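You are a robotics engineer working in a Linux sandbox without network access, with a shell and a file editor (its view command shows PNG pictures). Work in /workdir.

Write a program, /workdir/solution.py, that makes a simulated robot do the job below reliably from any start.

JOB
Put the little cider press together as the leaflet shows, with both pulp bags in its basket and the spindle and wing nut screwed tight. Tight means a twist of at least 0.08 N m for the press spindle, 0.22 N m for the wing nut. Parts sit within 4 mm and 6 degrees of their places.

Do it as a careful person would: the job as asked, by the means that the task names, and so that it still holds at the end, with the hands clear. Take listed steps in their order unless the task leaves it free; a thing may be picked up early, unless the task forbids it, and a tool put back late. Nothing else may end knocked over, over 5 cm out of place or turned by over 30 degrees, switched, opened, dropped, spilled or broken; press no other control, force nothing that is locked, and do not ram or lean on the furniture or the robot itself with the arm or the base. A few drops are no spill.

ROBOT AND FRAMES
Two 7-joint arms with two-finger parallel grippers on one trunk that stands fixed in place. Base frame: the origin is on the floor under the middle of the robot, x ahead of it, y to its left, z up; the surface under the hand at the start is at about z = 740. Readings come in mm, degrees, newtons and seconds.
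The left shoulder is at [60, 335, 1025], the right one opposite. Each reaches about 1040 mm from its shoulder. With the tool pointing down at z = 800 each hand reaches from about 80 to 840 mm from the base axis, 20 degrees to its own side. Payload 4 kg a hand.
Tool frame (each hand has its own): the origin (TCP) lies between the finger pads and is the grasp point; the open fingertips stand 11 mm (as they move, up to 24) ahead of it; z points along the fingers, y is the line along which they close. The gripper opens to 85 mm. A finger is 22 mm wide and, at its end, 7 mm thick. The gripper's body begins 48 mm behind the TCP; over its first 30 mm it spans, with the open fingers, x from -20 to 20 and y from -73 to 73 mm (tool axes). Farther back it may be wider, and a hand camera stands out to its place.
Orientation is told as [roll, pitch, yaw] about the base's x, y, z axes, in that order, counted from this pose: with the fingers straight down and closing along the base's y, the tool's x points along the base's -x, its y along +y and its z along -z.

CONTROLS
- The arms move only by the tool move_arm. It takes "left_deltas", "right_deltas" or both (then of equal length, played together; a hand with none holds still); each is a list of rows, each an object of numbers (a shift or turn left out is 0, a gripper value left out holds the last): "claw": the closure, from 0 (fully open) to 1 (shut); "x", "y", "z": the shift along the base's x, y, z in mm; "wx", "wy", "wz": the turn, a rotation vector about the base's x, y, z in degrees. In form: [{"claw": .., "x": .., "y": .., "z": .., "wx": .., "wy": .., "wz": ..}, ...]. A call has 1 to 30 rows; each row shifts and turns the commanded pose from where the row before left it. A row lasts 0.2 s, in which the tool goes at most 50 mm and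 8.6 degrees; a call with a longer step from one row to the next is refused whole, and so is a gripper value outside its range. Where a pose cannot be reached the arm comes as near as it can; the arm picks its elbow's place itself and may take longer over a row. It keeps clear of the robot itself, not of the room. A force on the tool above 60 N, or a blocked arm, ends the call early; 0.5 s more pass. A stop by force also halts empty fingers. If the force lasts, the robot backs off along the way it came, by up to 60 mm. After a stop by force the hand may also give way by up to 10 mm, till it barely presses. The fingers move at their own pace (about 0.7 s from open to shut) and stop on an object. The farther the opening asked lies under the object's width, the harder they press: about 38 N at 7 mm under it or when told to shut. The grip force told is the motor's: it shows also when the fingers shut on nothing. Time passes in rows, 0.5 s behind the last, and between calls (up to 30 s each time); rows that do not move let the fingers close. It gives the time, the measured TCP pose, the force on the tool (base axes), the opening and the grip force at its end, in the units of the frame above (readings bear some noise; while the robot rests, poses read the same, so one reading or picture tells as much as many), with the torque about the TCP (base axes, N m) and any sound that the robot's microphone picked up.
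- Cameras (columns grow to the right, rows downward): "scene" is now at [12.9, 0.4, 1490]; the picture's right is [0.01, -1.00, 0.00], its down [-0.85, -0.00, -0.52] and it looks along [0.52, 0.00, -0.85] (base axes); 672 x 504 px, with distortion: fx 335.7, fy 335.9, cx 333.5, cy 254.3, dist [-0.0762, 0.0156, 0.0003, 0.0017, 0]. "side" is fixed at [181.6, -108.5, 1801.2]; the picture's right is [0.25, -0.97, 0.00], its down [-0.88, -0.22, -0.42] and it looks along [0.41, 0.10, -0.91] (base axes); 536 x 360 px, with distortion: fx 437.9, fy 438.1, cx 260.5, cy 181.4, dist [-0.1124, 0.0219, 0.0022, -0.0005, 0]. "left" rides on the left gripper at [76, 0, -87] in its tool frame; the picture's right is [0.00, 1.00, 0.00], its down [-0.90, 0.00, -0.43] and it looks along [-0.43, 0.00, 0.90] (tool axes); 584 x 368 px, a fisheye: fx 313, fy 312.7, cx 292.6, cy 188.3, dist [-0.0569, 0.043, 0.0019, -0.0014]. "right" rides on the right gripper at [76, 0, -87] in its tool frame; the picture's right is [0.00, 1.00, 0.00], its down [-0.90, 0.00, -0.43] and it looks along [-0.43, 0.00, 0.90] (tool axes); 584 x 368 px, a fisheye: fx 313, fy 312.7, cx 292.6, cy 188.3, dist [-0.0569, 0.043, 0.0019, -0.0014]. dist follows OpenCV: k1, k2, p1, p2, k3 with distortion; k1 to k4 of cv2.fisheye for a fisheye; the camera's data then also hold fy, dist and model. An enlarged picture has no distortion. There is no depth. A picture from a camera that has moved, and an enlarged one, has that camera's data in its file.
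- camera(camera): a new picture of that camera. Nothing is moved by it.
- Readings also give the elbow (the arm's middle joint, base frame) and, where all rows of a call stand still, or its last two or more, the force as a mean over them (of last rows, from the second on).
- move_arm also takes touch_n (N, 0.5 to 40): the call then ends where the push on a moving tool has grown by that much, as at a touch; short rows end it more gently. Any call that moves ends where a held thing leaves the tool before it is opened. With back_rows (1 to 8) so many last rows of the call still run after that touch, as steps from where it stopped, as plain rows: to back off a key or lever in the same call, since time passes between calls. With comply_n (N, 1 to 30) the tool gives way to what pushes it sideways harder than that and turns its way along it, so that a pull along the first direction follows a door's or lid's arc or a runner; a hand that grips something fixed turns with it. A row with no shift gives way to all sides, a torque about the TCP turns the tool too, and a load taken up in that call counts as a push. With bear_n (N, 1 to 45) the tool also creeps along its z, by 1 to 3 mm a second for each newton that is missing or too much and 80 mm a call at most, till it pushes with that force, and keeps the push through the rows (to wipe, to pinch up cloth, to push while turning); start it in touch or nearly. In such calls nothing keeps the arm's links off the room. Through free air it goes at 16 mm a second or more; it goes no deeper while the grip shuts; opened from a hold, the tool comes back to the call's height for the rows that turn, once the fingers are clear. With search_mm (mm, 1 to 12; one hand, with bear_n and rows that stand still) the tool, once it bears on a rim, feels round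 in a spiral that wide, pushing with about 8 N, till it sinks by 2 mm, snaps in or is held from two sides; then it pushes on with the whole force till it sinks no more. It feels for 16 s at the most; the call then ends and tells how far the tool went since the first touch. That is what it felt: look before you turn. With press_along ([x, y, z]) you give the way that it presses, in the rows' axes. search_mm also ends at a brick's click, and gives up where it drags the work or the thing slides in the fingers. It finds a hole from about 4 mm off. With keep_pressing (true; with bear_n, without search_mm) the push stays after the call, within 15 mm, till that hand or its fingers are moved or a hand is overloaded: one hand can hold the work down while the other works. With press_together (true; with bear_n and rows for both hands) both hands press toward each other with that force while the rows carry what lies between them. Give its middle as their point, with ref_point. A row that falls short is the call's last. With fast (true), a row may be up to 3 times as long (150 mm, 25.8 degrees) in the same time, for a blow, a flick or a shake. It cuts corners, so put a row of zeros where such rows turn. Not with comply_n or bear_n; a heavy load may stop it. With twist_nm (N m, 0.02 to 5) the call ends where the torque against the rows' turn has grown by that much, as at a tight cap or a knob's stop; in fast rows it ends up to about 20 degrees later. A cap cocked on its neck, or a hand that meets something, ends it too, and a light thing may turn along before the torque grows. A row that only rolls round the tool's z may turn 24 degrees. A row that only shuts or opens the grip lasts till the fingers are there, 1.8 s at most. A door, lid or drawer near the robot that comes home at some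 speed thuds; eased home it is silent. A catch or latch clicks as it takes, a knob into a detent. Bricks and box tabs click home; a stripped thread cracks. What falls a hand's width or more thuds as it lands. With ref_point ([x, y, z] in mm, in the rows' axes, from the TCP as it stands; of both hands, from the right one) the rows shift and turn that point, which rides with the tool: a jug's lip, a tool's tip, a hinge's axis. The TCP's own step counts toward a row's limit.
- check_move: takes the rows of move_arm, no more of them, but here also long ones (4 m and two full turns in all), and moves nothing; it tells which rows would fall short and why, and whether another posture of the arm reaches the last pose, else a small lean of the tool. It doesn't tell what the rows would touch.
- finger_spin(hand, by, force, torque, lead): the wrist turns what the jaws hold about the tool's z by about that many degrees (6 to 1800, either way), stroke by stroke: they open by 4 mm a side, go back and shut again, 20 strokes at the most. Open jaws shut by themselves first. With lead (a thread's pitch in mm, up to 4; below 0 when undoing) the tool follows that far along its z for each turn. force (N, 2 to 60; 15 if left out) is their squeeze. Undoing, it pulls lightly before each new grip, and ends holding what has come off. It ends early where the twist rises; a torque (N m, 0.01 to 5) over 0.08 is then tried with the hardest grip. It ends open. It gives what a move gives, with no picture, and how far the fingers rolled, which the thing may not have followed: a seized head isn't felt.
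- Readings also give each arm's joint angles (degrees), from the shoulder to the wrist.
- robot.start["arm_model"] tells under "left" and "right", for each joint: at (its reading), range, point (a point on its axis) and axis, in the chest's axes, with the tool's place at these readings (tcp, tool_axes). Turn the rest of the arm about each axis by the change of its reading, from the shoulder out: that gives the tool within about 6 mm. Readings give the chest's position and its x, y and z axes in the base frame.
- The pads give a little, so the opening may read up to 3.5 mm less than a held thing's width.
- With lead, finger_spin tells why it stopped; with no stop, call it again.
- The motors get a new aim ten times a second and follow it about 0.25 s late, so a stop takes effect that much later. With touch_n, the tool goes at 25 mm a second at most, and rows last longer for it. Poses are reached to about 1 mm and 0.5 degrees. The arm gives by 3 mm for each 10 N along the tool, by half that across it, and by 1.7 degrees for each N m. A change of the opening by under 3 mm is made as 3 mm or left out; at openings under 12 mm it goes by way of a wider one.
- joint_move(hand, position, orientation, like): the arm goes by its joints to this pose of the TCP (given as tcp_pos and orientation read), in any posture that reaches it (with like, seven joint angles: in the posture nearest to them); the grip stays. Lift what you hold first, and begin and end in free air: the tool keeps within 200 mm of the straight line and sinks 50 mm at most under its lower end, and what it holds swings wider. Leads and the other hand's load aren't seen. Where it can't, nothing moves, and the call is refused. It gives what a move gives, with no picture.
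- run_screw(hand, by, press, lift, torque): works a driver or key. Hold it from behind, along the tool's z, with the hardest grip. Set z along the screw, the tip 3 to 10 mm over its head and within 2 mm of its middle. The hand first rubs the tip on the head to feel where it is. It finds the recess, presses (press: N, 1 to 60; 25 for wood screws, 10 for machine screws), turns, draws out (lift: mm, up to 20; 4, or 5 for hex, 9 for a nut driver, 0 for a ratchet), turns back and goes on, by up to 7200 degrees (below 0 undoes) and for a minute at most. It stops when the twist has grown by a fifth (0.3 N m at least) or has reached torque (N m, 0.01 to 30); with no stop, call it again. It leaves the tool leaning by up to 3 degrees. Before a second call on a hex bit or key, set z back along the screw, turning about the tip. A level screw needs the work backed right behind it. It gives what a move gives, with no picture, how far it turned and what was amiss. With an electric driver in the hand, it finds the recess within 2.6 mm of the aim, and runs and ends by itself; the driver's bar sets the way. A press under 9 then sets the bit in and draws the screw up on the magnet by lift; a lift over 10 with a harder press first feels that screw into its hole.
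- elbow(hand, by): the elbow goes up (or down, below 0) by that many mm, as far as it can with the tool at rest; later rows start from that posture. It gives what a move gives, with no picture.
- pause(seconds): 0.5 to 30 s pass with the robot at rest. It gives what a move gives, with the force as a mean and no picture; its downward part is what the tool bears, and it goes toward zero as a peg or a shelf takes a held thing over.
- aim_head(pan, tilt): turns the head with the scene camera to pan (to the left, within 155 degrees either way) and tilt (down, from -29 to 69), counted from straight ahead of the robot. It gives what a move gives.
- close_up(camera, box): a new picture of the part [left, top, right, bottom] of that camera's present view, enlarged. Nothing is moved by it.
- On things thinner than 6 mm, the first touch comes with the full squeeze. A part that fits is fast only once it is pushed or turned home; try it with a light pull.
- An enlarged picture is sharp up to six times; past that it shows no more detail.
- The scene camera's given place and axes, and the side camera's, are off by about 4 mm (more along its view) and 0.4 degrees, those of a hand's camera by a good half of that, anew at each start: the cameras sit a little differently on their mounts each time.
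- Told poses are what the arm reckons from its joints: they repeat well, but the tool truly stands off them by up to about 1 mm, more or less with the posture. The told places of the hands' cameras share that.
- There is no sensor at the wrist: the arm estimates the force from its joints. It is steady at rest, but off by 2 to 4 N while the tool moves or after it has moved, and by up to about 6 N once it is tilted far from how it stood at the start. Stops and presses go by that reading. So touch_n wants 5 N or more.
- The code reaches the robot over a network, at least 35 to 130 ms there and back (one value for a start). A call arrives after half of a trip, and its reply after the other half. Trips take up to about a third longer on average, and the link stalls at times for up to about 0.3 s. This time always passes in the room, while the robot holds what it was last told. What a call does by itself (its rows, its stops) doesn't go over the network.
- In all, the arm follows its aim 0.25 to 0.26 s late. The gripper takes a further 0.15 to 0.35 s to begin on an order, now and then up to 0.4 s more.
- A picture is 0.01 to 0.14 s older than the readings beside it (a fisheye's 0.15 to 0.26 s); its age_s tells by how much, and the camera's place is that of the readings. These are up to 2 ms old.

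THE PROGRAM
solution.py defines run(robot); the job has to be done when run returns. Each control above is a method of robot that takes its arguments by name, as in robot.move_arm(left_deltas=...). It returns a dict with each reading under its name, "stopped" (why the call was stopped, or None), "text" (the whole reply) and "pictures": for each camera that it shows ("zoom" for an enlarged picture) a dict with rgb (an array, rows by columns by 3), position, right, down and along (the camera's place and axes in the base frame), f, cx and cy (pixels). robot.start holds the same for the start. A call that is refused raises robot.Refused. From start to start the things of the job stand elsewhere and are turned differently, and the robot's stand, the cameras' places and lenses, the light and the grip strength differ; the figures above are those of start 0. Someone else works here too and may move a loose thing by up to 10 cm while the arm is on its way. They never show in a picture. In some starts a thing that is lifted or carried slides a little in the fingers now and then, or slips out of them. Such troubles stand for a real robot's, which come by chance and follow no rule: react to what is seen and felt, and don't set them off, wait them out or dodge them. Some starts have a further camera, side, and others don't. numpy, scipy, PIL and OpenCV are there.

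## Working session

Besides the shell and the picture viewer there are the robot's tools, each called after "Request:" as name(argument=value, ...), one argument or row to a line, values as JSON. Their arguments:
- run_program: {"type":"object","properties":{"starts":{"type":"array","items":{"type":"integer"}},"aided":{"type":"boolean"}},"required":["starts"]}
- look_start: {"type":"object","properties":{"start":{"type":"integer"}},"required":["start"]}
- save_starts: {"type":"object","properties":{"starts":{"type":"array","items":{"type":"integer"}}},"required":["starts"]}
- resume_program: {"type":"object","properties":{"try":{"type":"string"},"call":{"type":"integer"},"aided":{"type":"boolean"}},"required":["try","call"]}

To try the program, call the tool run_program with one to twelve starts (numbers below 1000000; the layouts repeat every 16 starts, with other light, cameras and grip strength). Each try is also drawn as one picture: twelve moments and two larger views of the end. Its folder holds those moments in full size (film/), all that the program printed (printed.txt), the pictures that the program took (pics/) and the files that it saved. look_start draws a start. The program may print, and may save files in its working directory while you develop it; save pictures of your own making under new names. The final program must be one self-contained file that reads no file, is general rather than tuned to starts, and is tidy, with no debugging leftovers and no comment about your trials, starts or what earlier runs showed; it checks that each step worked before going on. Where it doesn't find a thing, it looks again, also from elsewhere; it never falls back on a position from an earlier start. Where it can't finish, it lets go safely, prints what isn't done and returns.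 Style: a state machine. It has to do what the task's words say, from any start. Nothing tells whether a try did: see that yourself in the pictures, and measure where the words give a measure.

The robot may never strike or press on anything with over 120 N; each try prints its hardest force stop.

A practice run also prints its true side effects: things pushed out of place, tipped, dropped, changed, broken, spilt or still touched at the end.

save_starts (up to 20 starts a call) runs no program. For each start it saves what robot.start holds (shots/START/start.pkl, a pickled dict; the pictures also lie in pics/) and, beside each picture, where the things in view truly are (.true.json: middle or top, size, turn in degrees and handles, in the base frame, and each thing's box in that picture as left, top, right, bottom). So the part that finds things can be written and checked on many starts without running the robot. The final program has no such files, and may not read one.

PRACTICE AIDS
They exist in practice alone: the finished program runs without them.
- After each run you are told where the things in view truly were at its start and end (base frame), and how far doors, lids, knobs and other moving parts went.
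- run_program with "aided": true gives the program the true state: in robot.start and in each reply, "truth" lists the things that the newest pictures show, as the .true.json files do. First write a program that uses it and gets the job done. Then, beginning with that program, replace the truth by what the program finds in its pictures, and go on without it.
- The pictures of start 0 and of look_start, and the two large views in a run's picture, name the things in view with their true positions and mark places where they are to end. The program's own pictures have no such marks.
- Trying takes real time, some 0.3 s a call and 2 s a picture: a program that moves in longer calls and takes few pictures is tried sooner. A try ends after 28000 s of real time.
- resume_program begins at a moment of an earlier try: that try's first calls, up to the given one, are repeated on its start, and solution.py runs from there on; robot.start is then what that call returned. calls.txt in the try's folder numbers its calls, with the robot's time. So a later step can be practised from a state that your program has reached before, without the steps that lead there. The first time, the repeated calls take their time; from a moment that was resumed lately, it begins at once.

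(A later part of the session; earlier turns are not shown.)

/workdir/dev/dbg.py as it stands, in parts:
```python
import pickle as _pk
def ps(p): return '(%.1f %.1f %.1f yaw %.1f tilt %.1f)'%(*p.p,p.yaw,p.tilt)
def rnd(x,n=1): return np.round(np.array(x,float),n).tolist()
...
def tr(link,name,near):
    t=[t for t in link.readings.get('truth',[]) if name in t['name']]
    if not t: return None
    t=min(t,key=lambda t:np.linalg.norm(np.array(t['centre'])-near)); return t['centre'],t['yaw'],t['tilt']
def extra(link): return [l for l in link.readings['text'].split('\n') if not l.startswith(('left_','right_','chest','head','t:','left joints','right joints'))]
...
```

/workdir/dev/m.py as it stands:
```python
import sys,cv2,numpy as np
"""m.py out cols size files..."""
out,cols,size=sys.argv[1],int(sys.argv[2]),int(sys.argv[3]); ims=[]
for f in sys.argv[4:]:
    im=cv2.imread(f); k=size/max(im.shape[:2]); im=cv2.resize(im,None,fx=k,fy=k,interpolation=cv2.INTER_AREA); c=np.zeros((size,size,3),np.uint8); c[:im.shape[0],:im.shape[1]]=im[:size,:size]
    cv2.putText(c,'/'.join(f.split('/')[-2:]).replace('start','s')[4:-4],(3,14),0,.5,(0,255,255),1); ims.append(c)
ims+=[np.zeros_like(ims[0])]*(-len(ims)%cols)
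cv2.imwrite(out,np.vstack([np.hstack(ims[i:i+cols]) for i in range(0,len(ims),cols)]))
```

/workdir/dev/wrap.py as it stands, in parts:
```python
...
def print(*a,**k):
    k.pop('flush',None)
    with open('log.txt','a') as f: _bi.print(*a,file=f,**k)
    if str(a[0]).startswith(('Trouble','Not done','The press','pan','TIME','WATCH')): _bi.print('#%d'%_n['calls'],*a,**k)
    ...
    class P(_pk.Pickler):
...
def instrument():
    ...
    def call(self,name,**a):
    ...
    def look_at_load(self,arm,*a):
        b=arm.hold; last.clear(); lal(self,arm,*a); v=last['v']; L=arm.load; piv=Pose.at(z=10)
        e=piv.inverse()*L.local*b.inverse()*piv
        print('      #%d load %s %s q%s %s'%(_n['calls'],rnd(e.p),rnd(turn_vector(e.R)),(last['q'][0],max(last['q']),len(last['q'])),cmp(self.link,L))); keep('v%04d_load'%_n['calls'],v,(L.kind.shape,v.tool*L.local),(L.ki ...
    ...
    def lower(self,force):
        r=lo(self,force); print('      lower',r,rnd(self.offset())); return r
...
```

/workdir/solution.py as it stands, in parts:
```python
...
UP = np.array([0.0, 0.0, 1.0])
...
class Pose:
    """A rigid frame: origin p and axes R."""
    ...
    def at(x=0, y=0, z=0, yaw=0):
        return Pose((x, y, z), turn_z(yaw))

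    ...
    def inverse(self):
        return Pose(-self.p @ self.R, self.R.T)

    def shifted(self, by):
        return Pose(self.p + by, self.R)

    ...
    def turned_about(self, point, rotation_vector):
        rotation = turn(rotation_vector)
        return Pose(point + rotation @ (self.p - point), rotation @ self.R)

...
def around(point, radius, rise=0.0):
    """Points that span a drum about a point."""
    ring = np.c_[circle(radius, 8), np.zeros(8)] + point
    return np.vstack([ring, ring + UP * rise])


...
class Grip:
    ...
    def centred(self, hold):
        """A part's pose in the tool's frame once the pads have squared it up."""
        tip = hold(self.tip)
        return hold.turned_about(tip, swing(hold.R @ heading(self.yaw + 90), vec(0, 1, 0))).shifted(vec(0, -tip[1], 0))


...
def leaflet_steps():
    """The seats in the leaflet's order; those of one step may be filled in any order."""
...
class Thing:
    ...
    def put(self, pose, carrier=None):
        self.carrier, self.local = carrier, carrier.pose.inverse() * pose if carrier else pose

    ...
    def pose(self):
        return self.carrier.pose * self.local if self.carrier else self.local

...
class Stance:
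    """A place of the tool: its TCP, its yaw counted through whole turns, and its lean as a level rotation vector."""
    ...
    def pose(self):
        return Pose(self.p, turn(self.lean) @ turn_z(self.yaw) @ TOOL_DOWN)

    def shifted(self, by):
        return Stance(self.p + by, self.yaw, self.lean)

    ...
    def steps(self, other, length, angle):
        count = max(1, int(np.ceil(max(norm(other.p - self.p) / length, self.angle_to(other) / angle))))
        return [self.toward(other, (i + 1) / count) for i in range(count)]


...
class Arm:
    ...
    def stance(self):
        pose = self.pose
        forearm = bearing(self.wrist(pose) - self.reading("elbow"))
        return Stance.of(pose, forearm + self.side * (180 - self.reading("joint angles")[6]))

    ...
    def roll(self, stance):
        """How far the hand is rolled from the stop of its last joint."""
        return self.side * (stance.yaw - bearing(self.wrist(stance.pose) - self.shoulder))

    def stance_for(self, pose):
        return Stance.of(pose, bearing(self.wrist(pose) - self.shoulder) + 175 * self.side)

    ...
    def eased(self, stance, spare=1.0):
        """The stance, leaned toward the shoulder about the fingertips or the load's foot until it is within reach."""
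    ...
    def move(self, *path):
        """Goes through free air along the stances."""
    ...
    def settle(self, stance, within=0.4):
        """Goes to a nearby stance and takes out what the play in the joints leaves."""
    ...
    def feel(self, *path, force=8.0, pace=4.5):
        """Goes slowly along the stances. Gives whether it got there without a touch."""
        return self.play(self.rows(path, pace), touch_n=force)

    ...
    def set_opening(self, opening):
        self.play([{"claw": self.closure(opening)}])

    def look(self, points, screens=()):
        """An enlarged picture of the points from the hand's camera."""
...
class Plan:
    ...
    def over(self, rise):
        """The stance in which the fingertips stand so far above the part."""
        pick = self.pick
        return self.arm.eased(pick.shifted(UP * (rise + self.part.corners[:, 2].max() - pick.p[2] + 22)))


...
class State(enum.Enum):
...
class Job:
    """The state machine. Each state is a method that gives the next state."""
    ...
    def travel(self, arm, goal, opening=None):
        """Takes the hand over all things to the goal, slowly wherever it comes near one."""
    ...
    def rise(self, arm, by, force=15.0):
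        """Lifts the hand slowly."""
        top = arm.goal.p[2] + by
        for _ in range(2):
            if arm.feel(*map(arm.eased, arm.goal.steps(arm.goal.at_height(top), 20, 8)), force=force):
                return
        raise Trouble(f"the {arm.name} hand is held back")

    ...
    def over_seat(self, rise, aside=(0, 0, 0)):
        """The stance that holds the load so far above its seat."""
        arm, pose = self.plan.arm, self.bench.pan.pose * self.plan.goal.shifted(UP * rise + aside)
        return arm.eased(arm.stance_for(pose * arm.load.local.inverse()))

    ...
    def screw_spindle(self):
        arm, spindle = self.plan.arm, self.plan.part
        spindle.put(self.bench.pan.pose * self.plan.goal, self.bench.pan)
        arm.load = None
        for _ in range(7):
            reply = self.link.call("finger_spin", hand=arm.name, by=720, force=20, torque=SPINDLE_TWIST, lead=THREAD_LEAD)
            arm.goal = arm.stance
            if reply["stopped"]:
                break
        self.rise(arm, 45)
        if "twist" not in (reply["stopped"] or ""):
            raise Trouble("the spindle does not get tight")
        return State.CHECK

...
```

View /tmp/m.png

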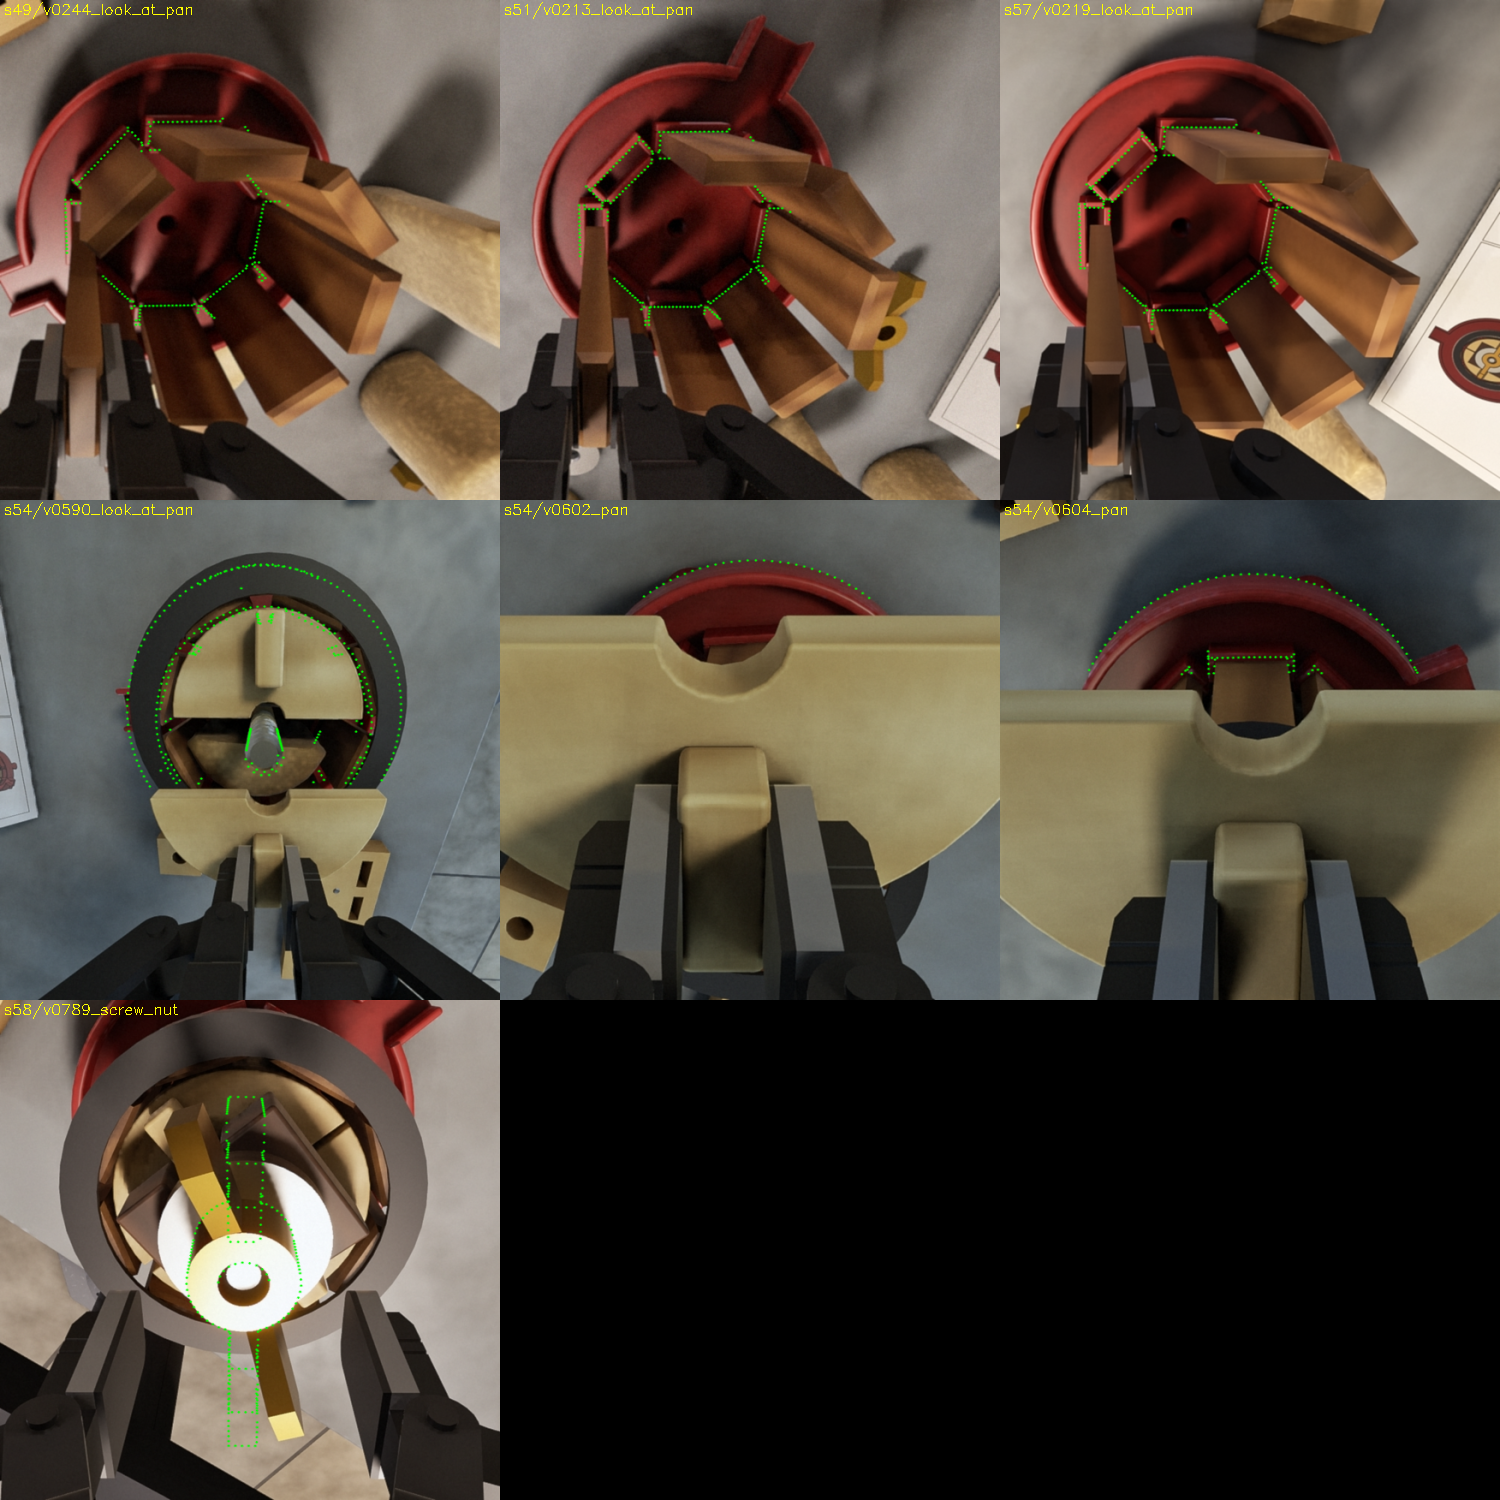

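```bash
cd /workdir/runs; python3 ../dev/m.py /tmp/m.png 6 300 $(for s in 48 49 55 58 59 63; do ls 029_start$s/v*_check.png | tail -1; done); for s in 48 49 51 55 58 59 63; do awk '/SCREW_NUT/{f=1} f' 029_start$s/log.txt | grep "stop\[" | cut -c1-140; awk '/SCREW_NUT/{f=1} f' 029_start$s/log.txt | grep "twist T" | sed 's/.*, //; s/\] z/@/' | tr '\n' ' '; echo; done; grep -rh -i "sound\|heard" */printed.txt | cut -c1-200 | sort | uniq -c | sort -rn | head -5; awk '/SCREW_NUT/{f=1} f' 029_start51/log.txt | tail -5; sed -n '874,878p' 029_start51/calls.txt
```

```text
      #919 stop[l] stopped in row 17 (left hand): the torque grew by  F[2.4, 0.3, -1.3] T[-0.05, 0.32, -0.04] z954.8 
-0.19@965.7 0.22@965.0 -0.05@963.0 -0.14@962.2 0.08@962.6 -0.04@960.9 0.0@960.1 -0.04@959.1 0.05@957.8 0.04@956.6 -0.09@956.0 -0.07@956.2 -0.04@954.8 
      #957 stop[l] stopped in row 12 (left hand): the torque grew by  F[-2.7, -1.1, 2.1] T[0.07, -0.4, 0.02] z952.0 
0.17@965.2 0.21@962.8 0.11@962.6 0.14@962.7 0.27@960.8 0.14@960.1 0.1@959.1 0.19@958.9 0.26@956.8 0.29@955.8 0.1@955.1 0.11@954.9 0.21@954.4 0.22@954.2 0.02@952.0 
      #863 stop[l] stopped in row 3 (left hand): the torque grew by t F[0.1, -0.8, -0.1] T[0.23, 0.21, 0.18] z963.1 
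      #874 stop[l] stopped in row 19 (left hand): the torque grew by  F[2.4, -1.8, -1.4] T[0.23, 0.49, 0.21] z961.6 
-0.01@965.8 0.33@963.7 0.18@963.1 0.21@961.6 
      #944 stop[l] stopped in row 29 (left hand): the torque grew by  F[-0.5, 1.4, 1.1] T[-0.25, -0.07, -0.03] z953.2 
0.1@966.1 0.19@964.7 0.08@962.7 -0.04@961.4 0.03@961.3 0.08@960.2 0.06@959.8 0.05@958.3 0.1@957.8 0.06@956.5 0.16@954.9 0.09@953.7 -0.03@953.2 
      #796 stop[l] stopped in row 11 (left hand): the torque grew by  F[-1.7, -0.4, 0.6] T[-0.19, -0.09, 0.07] z955.1 
0.16@965.8 0.14@964.2 0.12@963.4 0.11@963.1 0.26@961.3 0.05@960.7 0.06@959.4 0.09@958.1 0.2@957.2 0.17@957.0 0.07@955.7 0.16@955.2 0.15@955.2 0.11@955.3 -0.04@953.4 0.07@955.1 
      #817 stop[l] stopped in row 10 (left hand): the torque grew by  F[1.2, 2.1, 2.0] T[-0.05, 0.09, 0.26] z958.3 
      #870 stop[l] stopped in row 21 (left hand): the torque grew by  F[-1.0, 2.7, 1.9] T[-0.33, -0.19, 0.0] z953.4 
0.24@965.2 0.22@963.8 0.38@962.8 0.23@963.2 0.33@961.1 0.29@960.4 0.07@959.2 0.26@958.3 0.21@957.2 0.24@954.9 0.19@956.1 0.19@954.7 0.47@954.2 0.0@953.4 
      #873 stop[l] stopped in row 24 (left hand): the torque grew by  F[0.2, -1.6, 1.0] T[0.26, 0.19, 0.0] z954.4 
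0.08@965.6 0.14@964.4 0.12@964.0 0.08@961.7 -0.05@961.4 0.38@960.6 -0.03@959.4 0.15@958.4 -0.05@957.7 0.2@956.6 0.15@955.4 0.06@955.8 0.08@955.1 0.0@954.4 
      #874 twist T[0.23, 0.49, 0.21] z961.6
      #874 stop[l] stopped in row 19 (left hand): the torque grew by  F[2.4, -1.8, -1.4] T[0.23, 0.49, 0.21] z961.6 
Trouble while the robot screws the wing nut tight: the left arm fell short.
#877 t1518 r2408 RECOVER 
pan (499.5 89.6 739.5 yaw 165.2 tilt 0.0) calls 877 t 1518.4 real 2408
874 1510.7 s move_arm
875 1511.8 s move_arm
876 1514.0 s move_arm
877 1518.4 s move_arm
```

View /tmp/m.png

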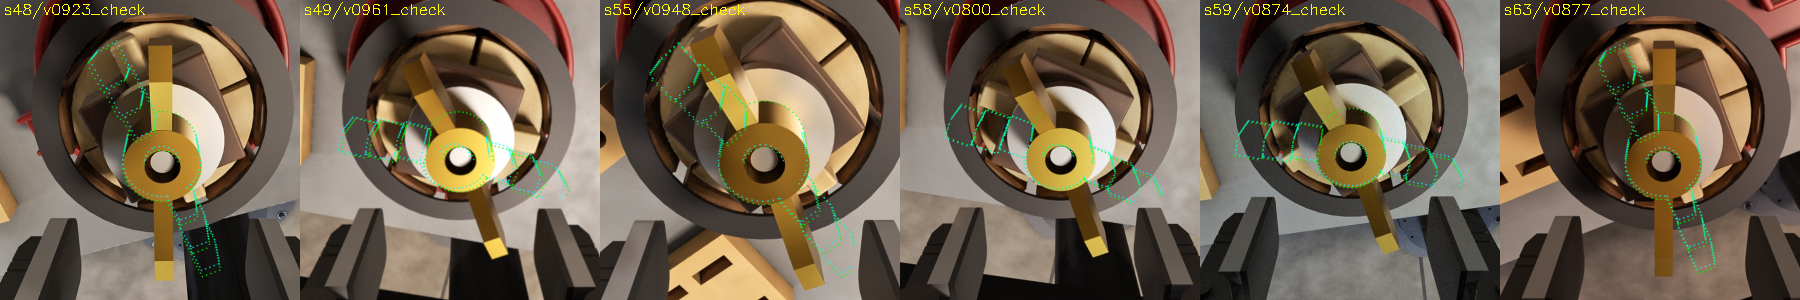

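```bash
cd /workdir; grep -h -A4 "SCREW_SPINDLE" runs/029_start*/log.txt | grep "stop\[l\] [^N]" | cut -c1-190; cat > dev/e12.py <<'E'

def run(robot):
    instrument(); job=Job(robot); B=job.bench; L=job.link
    lay=int(round(sum(t['centre'][0] for t in robot.start['truth'] if 'pan' in t['name'])))
    B.steps=[[B.steps[3][0],B.steps[3][1]]]+B.steps[4:]
    B.steps=leaflet_steps(); st=State.SURVEY
    while st is not State.CHOOSE: st=getattr(job,st.name.lower())()
    arm=job.builder; pan=B.pan
    # twist noise in free air
    s0=arm.stance_for(Stance(pan.pose.p+UP*215,0).pose); s0=Stance(s0.p,s0.yaw+(290-arm.roll(s0)))
    job.travel(arm,arm.eased(s0)); s0=arm.goal
    for pace,lim in ((3,.05),(3,.1),(3,.15),(3,.2),(8,.1),(8,.2),(1.5,.1)):
        r=L.call('move_arm',left_deltas=[{'wz':-float(pace)}]*(30 if pace<8 else 20),twist_nm=lim); print('air',pace,lim,str(r['stopped'])[:140],r['left_wrist_torque'])
        arm.goal=arm.stance; arm.move(s0)
    for by in (30,60,120):
        t0=L.readings['t']; r=L.call('finger_spin',hand='left',by=by,force=40,torque=.35); print('spin',by,'t %.1f'%(r['t']-t0),'yaw %.1f'%(arm.stance.yaw-s0.yaw),arm.opening,extra(L)); arm.goal=arm.stance; arm.move(s0)
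    seat=B.steps[3][lay%2]; B.steps=[B.steps[3]]+B.steps[4:]+B.steps[:3]
    arm.set_opening(60)
    while st is not State.SEAT: st=getattr(job,st.name.lower())()
    plan=job.plan; seat=plan.seat; bag=plan.part; goal0=plan.goal
    def true(name,near):
        c,yaw,tilt=tr(L,name,near); return Pose.at(c[0],c[1],c[2],yaw),tilt
    def rel():
        arm.look(around(pan.pose.p+UP*80,110)); P,_=true('pan',pan.pose.p); P=Pose.at(P.p[0],P.p[1],740,P.yaw)*Pose.at(0,12)
        Q,tilt=true('bag',pan.pose.p); e=(P*goal0).inverse()*Q; return e,tilt,P,Q
    job.travel(arm,job.over_seat(seat.hover,seat.aside))
    rng=np.random.default_rng(lay); trials=[(dy,tx,op) for dy in (0,2,4) for tx in (0,1.5) for op in (53,85)]; rng.shuffle(trials)
    for dy,tx,op in trials:
        job.look_at_load(arm)
        plan.goal=(goal0*Pose.at(0,dy)).turned_about(goal0((0,dy,52)),goal0.R[:,0]*tx)
        arm.move(job.over_seat(45)); arm.settle(job.over_seat(seat.release),0.3)
        e0,t0,_,_=rel(); arm.load=None; arm.set_opening(op); snd=extra(L); arm.move(arm.goal.shifted(UP*10)); e1,t1,P,Q=rel()
        print('drop',dy,tx,op,'before',rnd(e0.p[:2]),'%.0f'%e0.yaw,t0,'after',rnd(e1.p[:2]),'%.0f'%e1.yaw,t1,snd if dy==0 and tx==0 else '')
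        if t1>3: break
        bag.put(Pose.at(*(Q.p-P.p+pan.pose.p)[:2],pan.pose.p[2]+36,Q.yaw),pan); arm.set_opening(53)
        arm.settle(plan.over(10),0.8); arm.feel(plan.pick); arm.set_opening(0)
        arm.load,arm.hold=bag,plan.grip.centred(arm.pose.inverse()*bag.pose); bag.put(arm.pose*arm.hold,arm); job.rise(arm,55,force=30)
E
cat src/[a-z]_*.py dev/dbg.py dev/wrap.py dev/e12.py > solution.py; echo "LIMIT_S=1200" >> solution.py; python3 -c "import solution"
```

```text
      #330 stop[l] the twist at the wrist rose to the torque asked fo F[3.6, 0.0, -2.6] T[0.11, 0.45, -0.08] z938.6 ['fingers rolled: 2.0']
      #409 stop[l] the twist at the wrist rose to the torque asked fo F[-2.4, 0.3, -0.9] T[-0.17, -0.29, 0.13] z938.0 ['fingers rolled: 685.0']
      #341 stop[l] the twist at the wrist rose to the torque asked fo F[0.5, -1.2, 1.4] T[0.2, 0.21, 0.03] z938.8 ['fingers rolled: 2.0']
      #375 stop[l] the twist at the wrist rose to the torque asked fo F[-0.2, -1.3, -1.0] T[0.38, 0.08, -0.05] z937.8 ['fingers rolled: 683.0']
      #329 stop[l] the twist at the wrist rose to the torque asked fo F[0.7, 0.6, -1.3] T[0.11, 0.16, -0.08] z941.2 ['fingers rolled: 12.0']
      #392 stop[l] the twist at the wrist rose to the torque asked fo F[-2.0, 0.1, -0.9] T[-0.04, -0.27, -0.03] z937.5 ['fingers rolled: 42.0']
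      #324 stop[l] the twist at the wrist rose to the torque asked fo F[-2.6, -0.9, 0.5] T[0.18, -0.24, 0.02] z940.1 ['fingers rolled: 2.0']
      #338 stop[l] the twist at the wrist rose to the torque asked fo F[0.6, 0.3, 1.4] T[0.13, 0.12, 0.06] z940.0 ['fingers rolled: 698.0']
      #328 stop[l] the twist at the wrist rose to the torque asked fo F[-1.1, 0.0, 0.6] T[0.04, -0.02, 0.04] z938.6 ['fingers rolled: 17.0']
      #327 stop[l] the twist at the wrist rose to the torque asked fo F[1.3, 1.2, 0.9] T[-0.06, 0.28, 0.14] z944.0 ['fingers rolled: 2.0']
```

Request:
run_program(
  starts=[48,49,51,54,58,63],
  aided=true,
)

```text
start 48: the program ran to its end; ended at 200 s after 102 calls; force stops 0; side effects: none; picture: runs/030_start48/film.png
truly, at the start (base frame, mm): cider press pan middle [533.0, -9.0, 767.0], turned -172.0 degrees; oak stave middle [466.0, 335.0, 805.0], turned -90.0 degrees; oak stave middle [466.0, 285.0, 805.0], turned -90.0 degrees; oak stave middle [466.0, 235.0, 805.0], turned -90.0 degrees; oak stave middle [466.0, 185.0, 805.0], turned -90.0 degrees; oak stave middle [521.0, 335.0, 805.0], turned -90.0 degrees; oak stave middle [521.0, 285.0, 805.0], turned -90.0 degrees; oak stave middle [521.0, 235.0, 805.0], turned -90.0 degrees; oak stave middle [521.0, 185.0, 805.0], turned -90.0 degrees; basket hoop middle [703.0, 282.0, 749.0], turned 2.0 degrees; pulp bag middle [735.0, -206.0, 792.0], turned -134.0 degrees; half round board middle [675.0, -489.0, 753.0], turned -102.0 degrees; pressing block middle [785.0, -353.0, 752.0], turned 101.0 degrees; pulp bag middle [732.0, -28.0, 792.0], turned -151.0 degrees; half round board middle [452.0, -209.0, 753.0], turned -155.0 degrees; pressing block middle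 [600.0, -198.0, 752.0], turned 102.0 degrees
truly, at the end (base frame, mm): cider press pan middle [533.0, -9.0, 767.0], turned -172.0 degrees; oak stave middle [466.0, 335.0, 805.0], turned -90.0 degrees; oak stave middle [466.0, 285.0, 805.0], turned -90.0 degrees; oak stave middle [466.0, 235.0, 805.0], turned -90.0 degrees; oak stave middle [466.0, 185.0, 805.0], turned -90.0 degrees; oak stave middle [521.0, 335.0, 805.0], turned -90.0 degrees; oak stave middle [521.0, 285.0, 805.0], turned -90.0 degrees; oak stave middle [521.0, 235.0, 805.0], turned -90.0 degrees; oak stave middle [521.0, 185.0, 805.0], turned -90.0 degrees; basket hoop middle [703.0, 282.0, 749.0], turned 2.0 degrees; pulp bag middle [735.0, -206.0, 792.0], turned -134.0 degrees; half round board middle [675.0, -489.0, 753.0], turned -102.0 degrees; pressing block middle [785.0, -353.0, 752.0], turned 101.0 degrees; pulp bag middle [594.0, 18.0, 811.0], turned 149.0 degrees; half round board middle [452.0, -209.0, 753.0], turned -155.0 degrees; pressing block middle [600.0, -198.0, 752.0], turned 102.0 degrees

start 49: the program ran to its end; ended at 181 s after 100 calls; force stops 0; side effects: none; picture: runs/030_start49/film.png
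truly, at the start (base frame, mm): cider press pan middle [501.0, 170.0, 767.0], turned -92.0 degrees; oak stave middle [416.0, 485.0, 805.0], turned -90.0 degrees; oak stave middle [416.0, 435.0, 805.0], turned -90.0 degrees; oak stave middle [416.0, 385.0, 805.0], turned -90.0 degrees; oak stave middle [416.0, 335.0, 805.0], turned -90.0 degrees; oak stave middle [471.0, 485.0, 805.0], turned -90.0 degrees; oak stave middle [471.0, 435.0, 805.0], turned -90.0 degrees; oak stave middle [471.0, 385.0, 805.0], turned -90.0 degrees; oak stave middle [471.0, 335.0, 805.0], turned -90.0 degrees; basket hoop middle [658.0, 445.0, 749.0], turned 171.0 degrees; pulp bag middle [662.0, 91.0, 792.0], turned 8.0 degrees; half round board middle [597.0, -298.0, 753.0], turned 49.0 degrees; pressing block middle [448.0, -201.0, 752.0], turned 91.0 degrees; pulp bag middle [638.0, -57.0, 792.0], turned 150.0 degrees; half round board middle [501.0, 17.0, 753.0], turned -79.0 degrees; pressing block middle [402.0, -11.0, 752.0], turned 76.0 degrees
truly, at the end (base frame, mm): cider press pan middle [501.0, 170.0, 767.0], turned -92.0 degrees; oak stave middle [416.0, 485.0, 805.0], turned -90.0 degrees; oak stave middle [416.0, 435.0, 805.0], turned -90.0 degrees; oak stave middle [416.0, 385.0, 805.0], turned -90.0 degrees; oak stave middle [416.0, 335.0, 805.0], turned -90.0 degrees; oak stave middle [471.0, 485.0, 805.0], turned -90.0 degrees; oak stave middle [471.0, 435.0, 805.0], turned -90.0 degrees; oak stave middle [471.0, 385.0, 805.0], turned -90.0 degrees; oak stave middle [471.0, 335.0, 805.0], turned -90.0 degrees; basket hoop middle [658.0, 445.0, 749.0], turned 171.0 degrees; pulp bag middle [525.0, 215.0, 812.0], turned -109.0 degrees; half round board middle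 [597.0, -298.0, 753.0], turned 49.0 degrees; pressing block middle [448.0, -201.0, 752.0], turned 91.0 degrees; pulp bag middle [638.0, -57.0, 792.0], turned 150.0 degrees; half round board middle [501.0, 17.0, 753.0], turned -79.0 degrees; pressing block middle [402.0, -11.0, 752.0], turned 76.0 degrees

start 51: the program ran to its end; ended at 223 s after 122 calls; force stops 0; side effects: none; picture: runs/030_start51/film.png
truly, at the start (base frame, mm): cider press pan middle [501.0, 101.0, 767.0], turned 165.0 degrees; oak stave middle [416.0, 435.0, 805.0], turned -90.0 degrees; oak stave middle [416.0, 385.0, 805.0], turned -90.0 degrees; oak stave middle [416.0, 335.0, 805.0], turned -90.0 degrees; oak stave middle [416.0, 285.0, 805.0], turned -90.0 degrees; oak stave middle [471.0, 435.0, 805.0], turned -90.0 degrees; oak stave middle [471.0, 385.0, 805.0], turned -90.0 degrees; oak stave middle [471.0, 335.0, 805.0], turned -90.0 degrees; oak stave middle [471.0, 285.0, 805.0], turned -90.0 degrees; basket hoop middle [626.0, 478.0, 749.0], turned 7.0 degrees; pulp bag middle [783.0, -140.0, 792.0], turned 146.0 degrees; half round board middle [421.0, -377.0, 753.0], turned 80.0 degrees; pressing block middle [693.0, -288.0, 752.0], turned 68.0 degrees; pulp bag middle [649.0, -117.0, 792.0], turned -29.0 degrees; half round board middle [470.0, -273.0, 753.0], turned -135.0 degrees; pressing block middle [598.0, -300.0, 752.0], turned -55.0 degrees
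truly, at the end (base frame, mm): cider press pan middle [501.0, 101.0, 767.0], turned 165.0 degrees; oak stave middle [416.0, 435.0, 805.0], turned -90.0 degrees; oak stave middle [416.0, 385.0, 805.0], turned -90.0 degrees; oak stave middle [416.0, 335.0, 805.0], turned -90.0 degrees; oak stave middle [416.0, 285.0, 805.0], turned -90.0 degrees; oak stave middle [471.0, 435.0, 805.0], turned -90.0 degrees; oak stave middle [471.0, 385.0, 805.0], turned -90.0 degrees; oak stave middle [471.0, 335.0, 805.0], turned -90.0 degrees; oak stave middle [471.0, 285.0, 805.0], turned -90.0 degrees; basket hoop middle [626.0, 478.0, 749.0], turned 7.0 degrees; pulp bag middle [783.0, -140.0, 792.0], turned 146.0 degrees; half round board middle [421.0, -377.0, 753.0], turned 80.0 degrees; pressing block middle [693.0, -288.0, 752.0], turned 68.0 degrees; pulp bag middle [565.0, 94.0, 811.0], turned 126.0 degrees; half round board middle [470.0, -273.0, 753.0], turned -135.0 degrees; pressing block middle [598.0, -300.0, 752.0], turned -55.0 degrees

start 54: the program ran to its end; ended at 225 s after 123 calls; force stops 0; side effects: none; picture: runs/030_start54/film.png
truly, at the start (base frame, mm): cider press pan middle [604.0, 163.0, 767.0], turned 95.0 degrees; oak stave middle [466.0, 485.0, 805.0], turned -90.0 degrees; oak stave middle [466.0, 435.0, 805.0], turned -90.0 degrees; oak stave middle [466.0, 385.0, 805.0], turned -90.0 degrees; oak stave middle [466.0, 335.0, 805.0], turned -90.0 degrees; oak stave middle [521.0, 485.0, 805.0], turned -90.0 degrees; oak stave middle [521.0, 435.0, 805.0], turned -90.0 degrees; oak stave middle [521.0, 385.0, 805.0], turned -90.0 degrees; oak stave middle [521.0, 335.0, 805.0], turned -90.0 degrees; basket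 hoop middle [722.0, 420.0, 749.0], turned -98.0 degrees; pulp bag middle [740.0, -6.0, 792.0], turned 27.0 degrees; half round board middle [628.0, -57.0, 753.0], turned -123.0 degrees; pressing block middle [523.0, -21.0, 752.0], turned 97.0 degrees; pulp bag middle [466.0, -261.0, 792.0], turned -41.0 degrees; half round board middle [440.0, -77.0, 753.0], turned 90.0 degrees; pressing block middle [444.0, -146.0, 752.0], turned 21.0 degrees
truly, at the end (base frame, mm): cider press pan middle [604.0, 163.0, 767.0], turned 95.0 degrees; oak stave middle [466.0, 485.0, 805.0], turned -90.0 degrees; oak stave middle [466.0, 435.0, 805.0], turned -90.0 degrees; oak stave middle [466.0, 385.0, 805.0], turned -90.0 degrees; oak stave middle [466.0, 335.0, 805.0], turned -90.0 degrees; oak stave middle [521.0, 485.0, 805.0], turned -90.0 degrees; oak stave middle [521.0, 435.0, 805.0], turned -90.0 degrees; oak stave middle [521.0, 385.0, 805.0], turned -90.0 degrees; oak stave middle [521.0, 335.0, 805.0], turned -90.0 degrees; basket hoop middle [722.0, 420.0, 749.0], turned -98.0 degrees; pulp bag middle [740.0, -6.0, 792.0], turned 27.0 degrees; half round board middle [628.0, -57.0, 753.0], turned -123.0 degrees; pressing block middle [523.0, -21.0, 752.0], turned 97.0 degrees; pulp bag middle [612.0, 91.0, 811.0], turned 57.0 degrees; half round board middle [440.0, -77.0, 753.0], turned 90.0 degrees; pressing block middle [444.0, -146.0, 752.0], turned 21.0 degrees

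start 58: the program crashed; ended at 158 s after 64 calls; force stops 0; side effects: none; picture: runs/030_start58/film.png
truly, at the start (base frame, mm): cider press pan middle [494.0, 161.0, 767.0], turned 79.0 degrees; oak stave middle [416.0, 485.0, 805.0], turned -90.0 degrees; oak stave middle [416.0, 435.0, 805.0], turned -90.0 degrees; oak stave middle [416.0, 385.0, 805.0], turned -90.0 degrees; oak stave middle [416.0, 335.0, 805.0], turned -90.0 degrees; oak stave middle [471.0, 485.0, 805.0], turned -90.0 degrees; oak stave middle [471.0, 435.0, 805.0], turned -90.0 degrees; oak stave middle [471.0, 385.0, 805.0], turned -90.0 degrees; oak stave middle [471.0, 335.0, 805.0], turned -90.0 degrees; basket hoop middle [655.0, 489.0, 749.0], turned -127.0 degrees; pulp bag middle [687.0, 25.0, 792.0], turned 6.0 degrees; half round board middle [573.0, -92.0, 753.0], turned 43.0 degrees; pressing block middle [447.0, -205.0, 752.0], turned 74.0 degrees; pulp bag middle [335.0, -112.0, 792.0], turned 158.0 degrees; half round board middle [728.0, -145.0, 753.0], turned -160.0 degrees; pressing block middle [432.0, -44.0, 752.0], turned 2.0 degrees
truly, at the end (base frame, mm): cider press pan middle [494.0, 161.0, 767.0], turned 79.0 degrees; oak stave middle [416.0, 485.0, 805.0], turned -90.0 degrees; oak stave middle [416.0, 435.0, 805.0], turned -90.0 degrees; oak stave middle [416.0, 385.0, 805.0], turned -90.0 degrees; oak stave middle [416.0, 335.0, 805.0], turned -90.0 degrees; oak stave middle [471.0, 485.0, 805.0], turned -90.0 degrees; oak stave middle [471.0, 435.0, 805.0], turned -90.0 degrees; oak stave middle [471.0, 385.0, 805.0], turned -90.0 degrees; oak stave middle [471.0, 335.0, 805.0], turned -90.0 degrees; basket hoop middle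 [655.0, 489.0, 749.0], turned -127.0 degrees; pulp bag middle [687.0, 25.0, 792.0], turned 6.0 degrees; half round board middle [573.0, -92.0, 753.0], turned 43.0 degrees; pressing block middle [447.0, -205.0, 752.0], turned 74.0 degrees; pulp bag middle [335.0, -112.0, 792.0], turned 158.0 degrees; half round board middle [728.0, -145.0, 753.0], turned -160.0 degrees; pressing block middle [432.0, -44.0, 752.0], turned 2.0 degrees
Traceback (most recent call last):
  File "solution.py", line 2039, in run
    while st is not State.SEAT: st=getattr(job,st.name.lower())()
                                   ~~~~~~~~~~~~~~~~~~~~~~~~~~~~^^
  File "solution.py", line 1995, in w
    r=f(self)
  File "solution.py", line 1640, in pick
    self.travel(arm, plan.over(45), grip.opening)
    ~~~~~~~~~~~^^^^^^^^^^^^^^^^^^^^^^^^^^^^^^^^^^
  File "solution.py", line 1419, in travel
    arm.move(*stances)
    ~~~~~~~~^^^^^^^^^^
  File "solution.py", line 847, in move
    raise Trouble(f"the {self.name} arm fell short")
<run_path>.Trouble: the left arm fell short

start 63: the program ran to its end; ended at 196 s after 99 calls; force stops 0; side effects: none; picture: runs/030_start63/film.png
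truly, at the start (base frame, mm): cider press pan middle [496.0, 189.0, 767.0], turned -1.0 degrees; oak stave middle [466.0, 485.0, 805.0], turned -90.0 degrees; oak stave middle [466.0, 435.0, 805.0], turned -90.0 degrees; oak stave middle [466.0, 385.0, 805.0], turned -90.0 degrees; oak stave middle [466.0, 335.0, 805.0], turned -90.0 degrees; oak stave middle [521.0, 485.0, 805.0], turned -90.0 degrees; oak stave middle [521.0, 435.0, 805.0], turned -90.0 degrees; oak stave middle [521.0, 385.0, 805.0], turned -90.0 degrees; oak stave middle [521.0, 335.0, 805.0], turned -90.0 degrees; basket hoop middle [671.0, 477.0, 749.0], turned 26.0 degrees; pulp bag middle [653.0, -107.0, 792.0], turned 166.0 degrees; half round board middle [699.0, 138.0, 753.0], turned 83.0 degrees; pressing block middle [587.0, -198.0, 752.0], turned 121.0 degrees; pulp bag middle [453.0, -183.0, 792.0], turned -147.0 degrees; half round board middle [644.0, -310.0, 753.0], turned -106.0 degrees; pressing block middle [553.0, 14.0, 752.0], turned -25.0 degrees
truly, at the end (base frame, mm): cider press pan middle [496.0, 189.0, 767.0], turned -1.0 degrees; oak stave middle [466.0, 485.0, 805.0], turned -90.0 degrees; oak stave middle [466.0, 435.0, 805.0], turned -90.0 degrees; oak stave middle [466.0, 385.0, 805.0], turned -90.0 degrees; oak stave middle [466.0, 335.0, 805.0], turned -90.0 degrees; oak stave middle [521.0, 485.0, 805.0], turned -90.0 degrees; oak stave middle [521.0, 435.0, 805.0], turned -90.0 degrees; oak stave middle [521.0, 385.0, 805.0], turned -90.0 degrees; oak stave middle [521.0, 335.0, 805.0], turned -90.0 degrees; basket hoop middle [671.0, 477.0, 749.0], turned 26.0 degrees; pulp bag middle [653.0, -107.0, 792.0], turned 166.0 degrees; half round board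 middle [699.0, 138.0, 753.0], turned 83.0 degrees; pressing block middle [587.0, -198.0, 752.0], turned 121.0 degrees; pulp bag middle [554.0, 220.0, 811.0], turned -49.0 degrees; half round board middle [644.0, -310.0, 753.0], turned -106.0 degrees; pressing block middle [553.0, 14.0, 752.0], turned -25.0 degrees
```

```bash
cd /workdir; for s in 48 49 51 54 58 63; do echo "== $s"; grep -E "^(air|drop)" runs/030_start$s/log.txt | cut -c1-260 | sed 's/(left hand): the torque grew by//' | grep -v "air.*None" ; done; grep -h "^spin" runs/030_start48/log.txt | cut -c1-300; tail -4 runs/030_start58/log.txt
```

```text
== 48
air 3 0.1 stopped in row 2  the amount asked; the commanded pose is now the measured one [0.17, 0.2, 0.01]
air 8 0.1 stopped in row 3  the amount asked; the commanded pose is now the measured one [-0.02, 0.45, -0.07]
air 1.5 0.1 stopped in row 20  the amount asked; the commanded pose is now the measured one [-0.3, 0.27, -0.1]
drop 0 0 53 before [0.3, -1.9] 0 0 after [37.2, 30.2] 141 94 []
== 49
air 3 0.05 stopped in row 3  the amount asked; the commanded pose is now the measured one [0.09, -0.05, -0.03]
air 3 0.1 stopped in row 8  the amount asked; the commanded pose is now the measured one [-0.18, -0.31, 0.16]
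air 3 0.15 stopped in row 6  the amount asked; the commanded pose is now the measured one [-0.03, -0.18, 0.05]
air 3 0.2 stopped in row 8  the amount asked; the commanded pose is now the measured one [0.1, -0.12, 0.19]
air 8 0.1 stopped in row 5  the amount asked; the commanded pose is now the measured one [0.01, -0.45, 0.17]
drop 0 1.5 85 before [-0.4, -1.1] -0 1 after [-2.3, -4.1] -11 0 
drop 0 0 53 before [0.7, -3.0] 1 2 after [-72.8, 10.4] -17 90 []
== 51
air 3 0.05 stopped in row 2  the amount asked; the commanded pose is now the measured one [-0.04, 0.11, -0.04]
air 3 0.1 stopped in row 12  the amount asked; the commanded pose is now the measured one [0.13, -0.07, 0.07]
air 8 0.2 stopped in row 11  the amount asked; the commanded pose is now the measured one [0.16, -0.01, -0.03]
air 1.5 0.1 stopped in row 3  the amount asked; the commanded pose is now the measured one [-0.05, 0.24, 0.07]
drop 0 1.5 85 before [0.1, -0.4] 2 1 after [-4.2, -3.6] -14 0 
drop 0 0 53 before [-1.1, 0.3] 1 1 after [36.6, 21.8] 141 94 []
== 54
air 3 0.05 stopped in row 3  the amount asked; the commanded pose is now the measured one [-0.16, -0.01, 0.07]
air 3 0.1 stopped in row 4  the amount asked; the commanded pose is now the measured one [-0.25, -0.09, 0.01]
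air 8 0.1 stopped in row 4  the amount asked; the commanded pose is now the measured one [0.06, 0.22, 0.01]
air 1.5 0.1 stopped in row 6  the amount asked; the commanded pose is now the measured one [0.1, -0.08, -0.03]
drop 2 1.5 85 before [0.1, 0.6] -1 0 after [-0.3, -4.4] -13 0 
drop 2 0 85 before [0.0, -0.4] 0 1 after [45.4, 13.7] 142 94 
== 58
air 3 0.05 stopped in row 20  the amount asked; the commanded pose is now the measured one [0.18, -0.18, 0.17]
air 3 0.1 stopped in row 6  the amount asked; the commanded pose is now the measured one [0.08, 0.04, 0.13]
air 8 0.1 stopped in row 18  the amount asked; the commanded pose is now the measured one [0.08, -0.03, 0.22]
air 1.5 0.1 stopped in row 5  the amount asked; the commanded pose is now the measured one [0.4, 0.04, 0.12]
== 63
air 3 0.1 stopped in row 3  the amount asked; the commanded pose is now the measured one [-0.1, 0.35, 0.08]
air 8 0.1 stopped in row 5  the amount asked; the commanded pose is now the measured one [0.08, 0.15, 0.13]
drop 2 0 53 before [-0.2, 0.5] -0 0 after [-4.2, -2.6] -11 0 
drop 0 0 53 before [0.8, -1.5] 1 1 after [30.5, 20.0] -48 90 []
spin 30 t 2.1 yaw -0.2 0.0 ['fingers rolled: 0.0', 'strokes: 0', 'stopped: the jaws are shut, and hold nothing']
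spin 60 t 2.1 yaw 0.1 0.0 ['fingers rolled: 0.0', 'strokes: 0', 'stopped: the jaws are shut, and hold nothing']
spin 120 t 2.1 yaw 0.1 0.0 ['fingers rolled: 0.0', 'strokes: 0', 'stopped: the jaws are shut, and hold nothing']
spin 60 t 2.2 yaw -0.1 0.0 ['fingers rolled: 0.0', 'strokes: 0', 'stopped: the jaws are shut, and hold nothing']
      #60 stop[l] the jaws are shut, and hold nothing F[-0.5, 0.1, 0.1] T[0.0, -0.04, -0.03] z954.9 ['fingers rolled: 0.0']
spin 120 t 2.2 yaw 0.4 0.0 ['fingers rolled: 0.0', 'strokes: 0', 'stopped: the jaws are shut, and hold nothing']
#62 t153 r182 PICK pulp bag left (334.9 -111.4 740.3 yaw 157.2 tilt 0.0)
```

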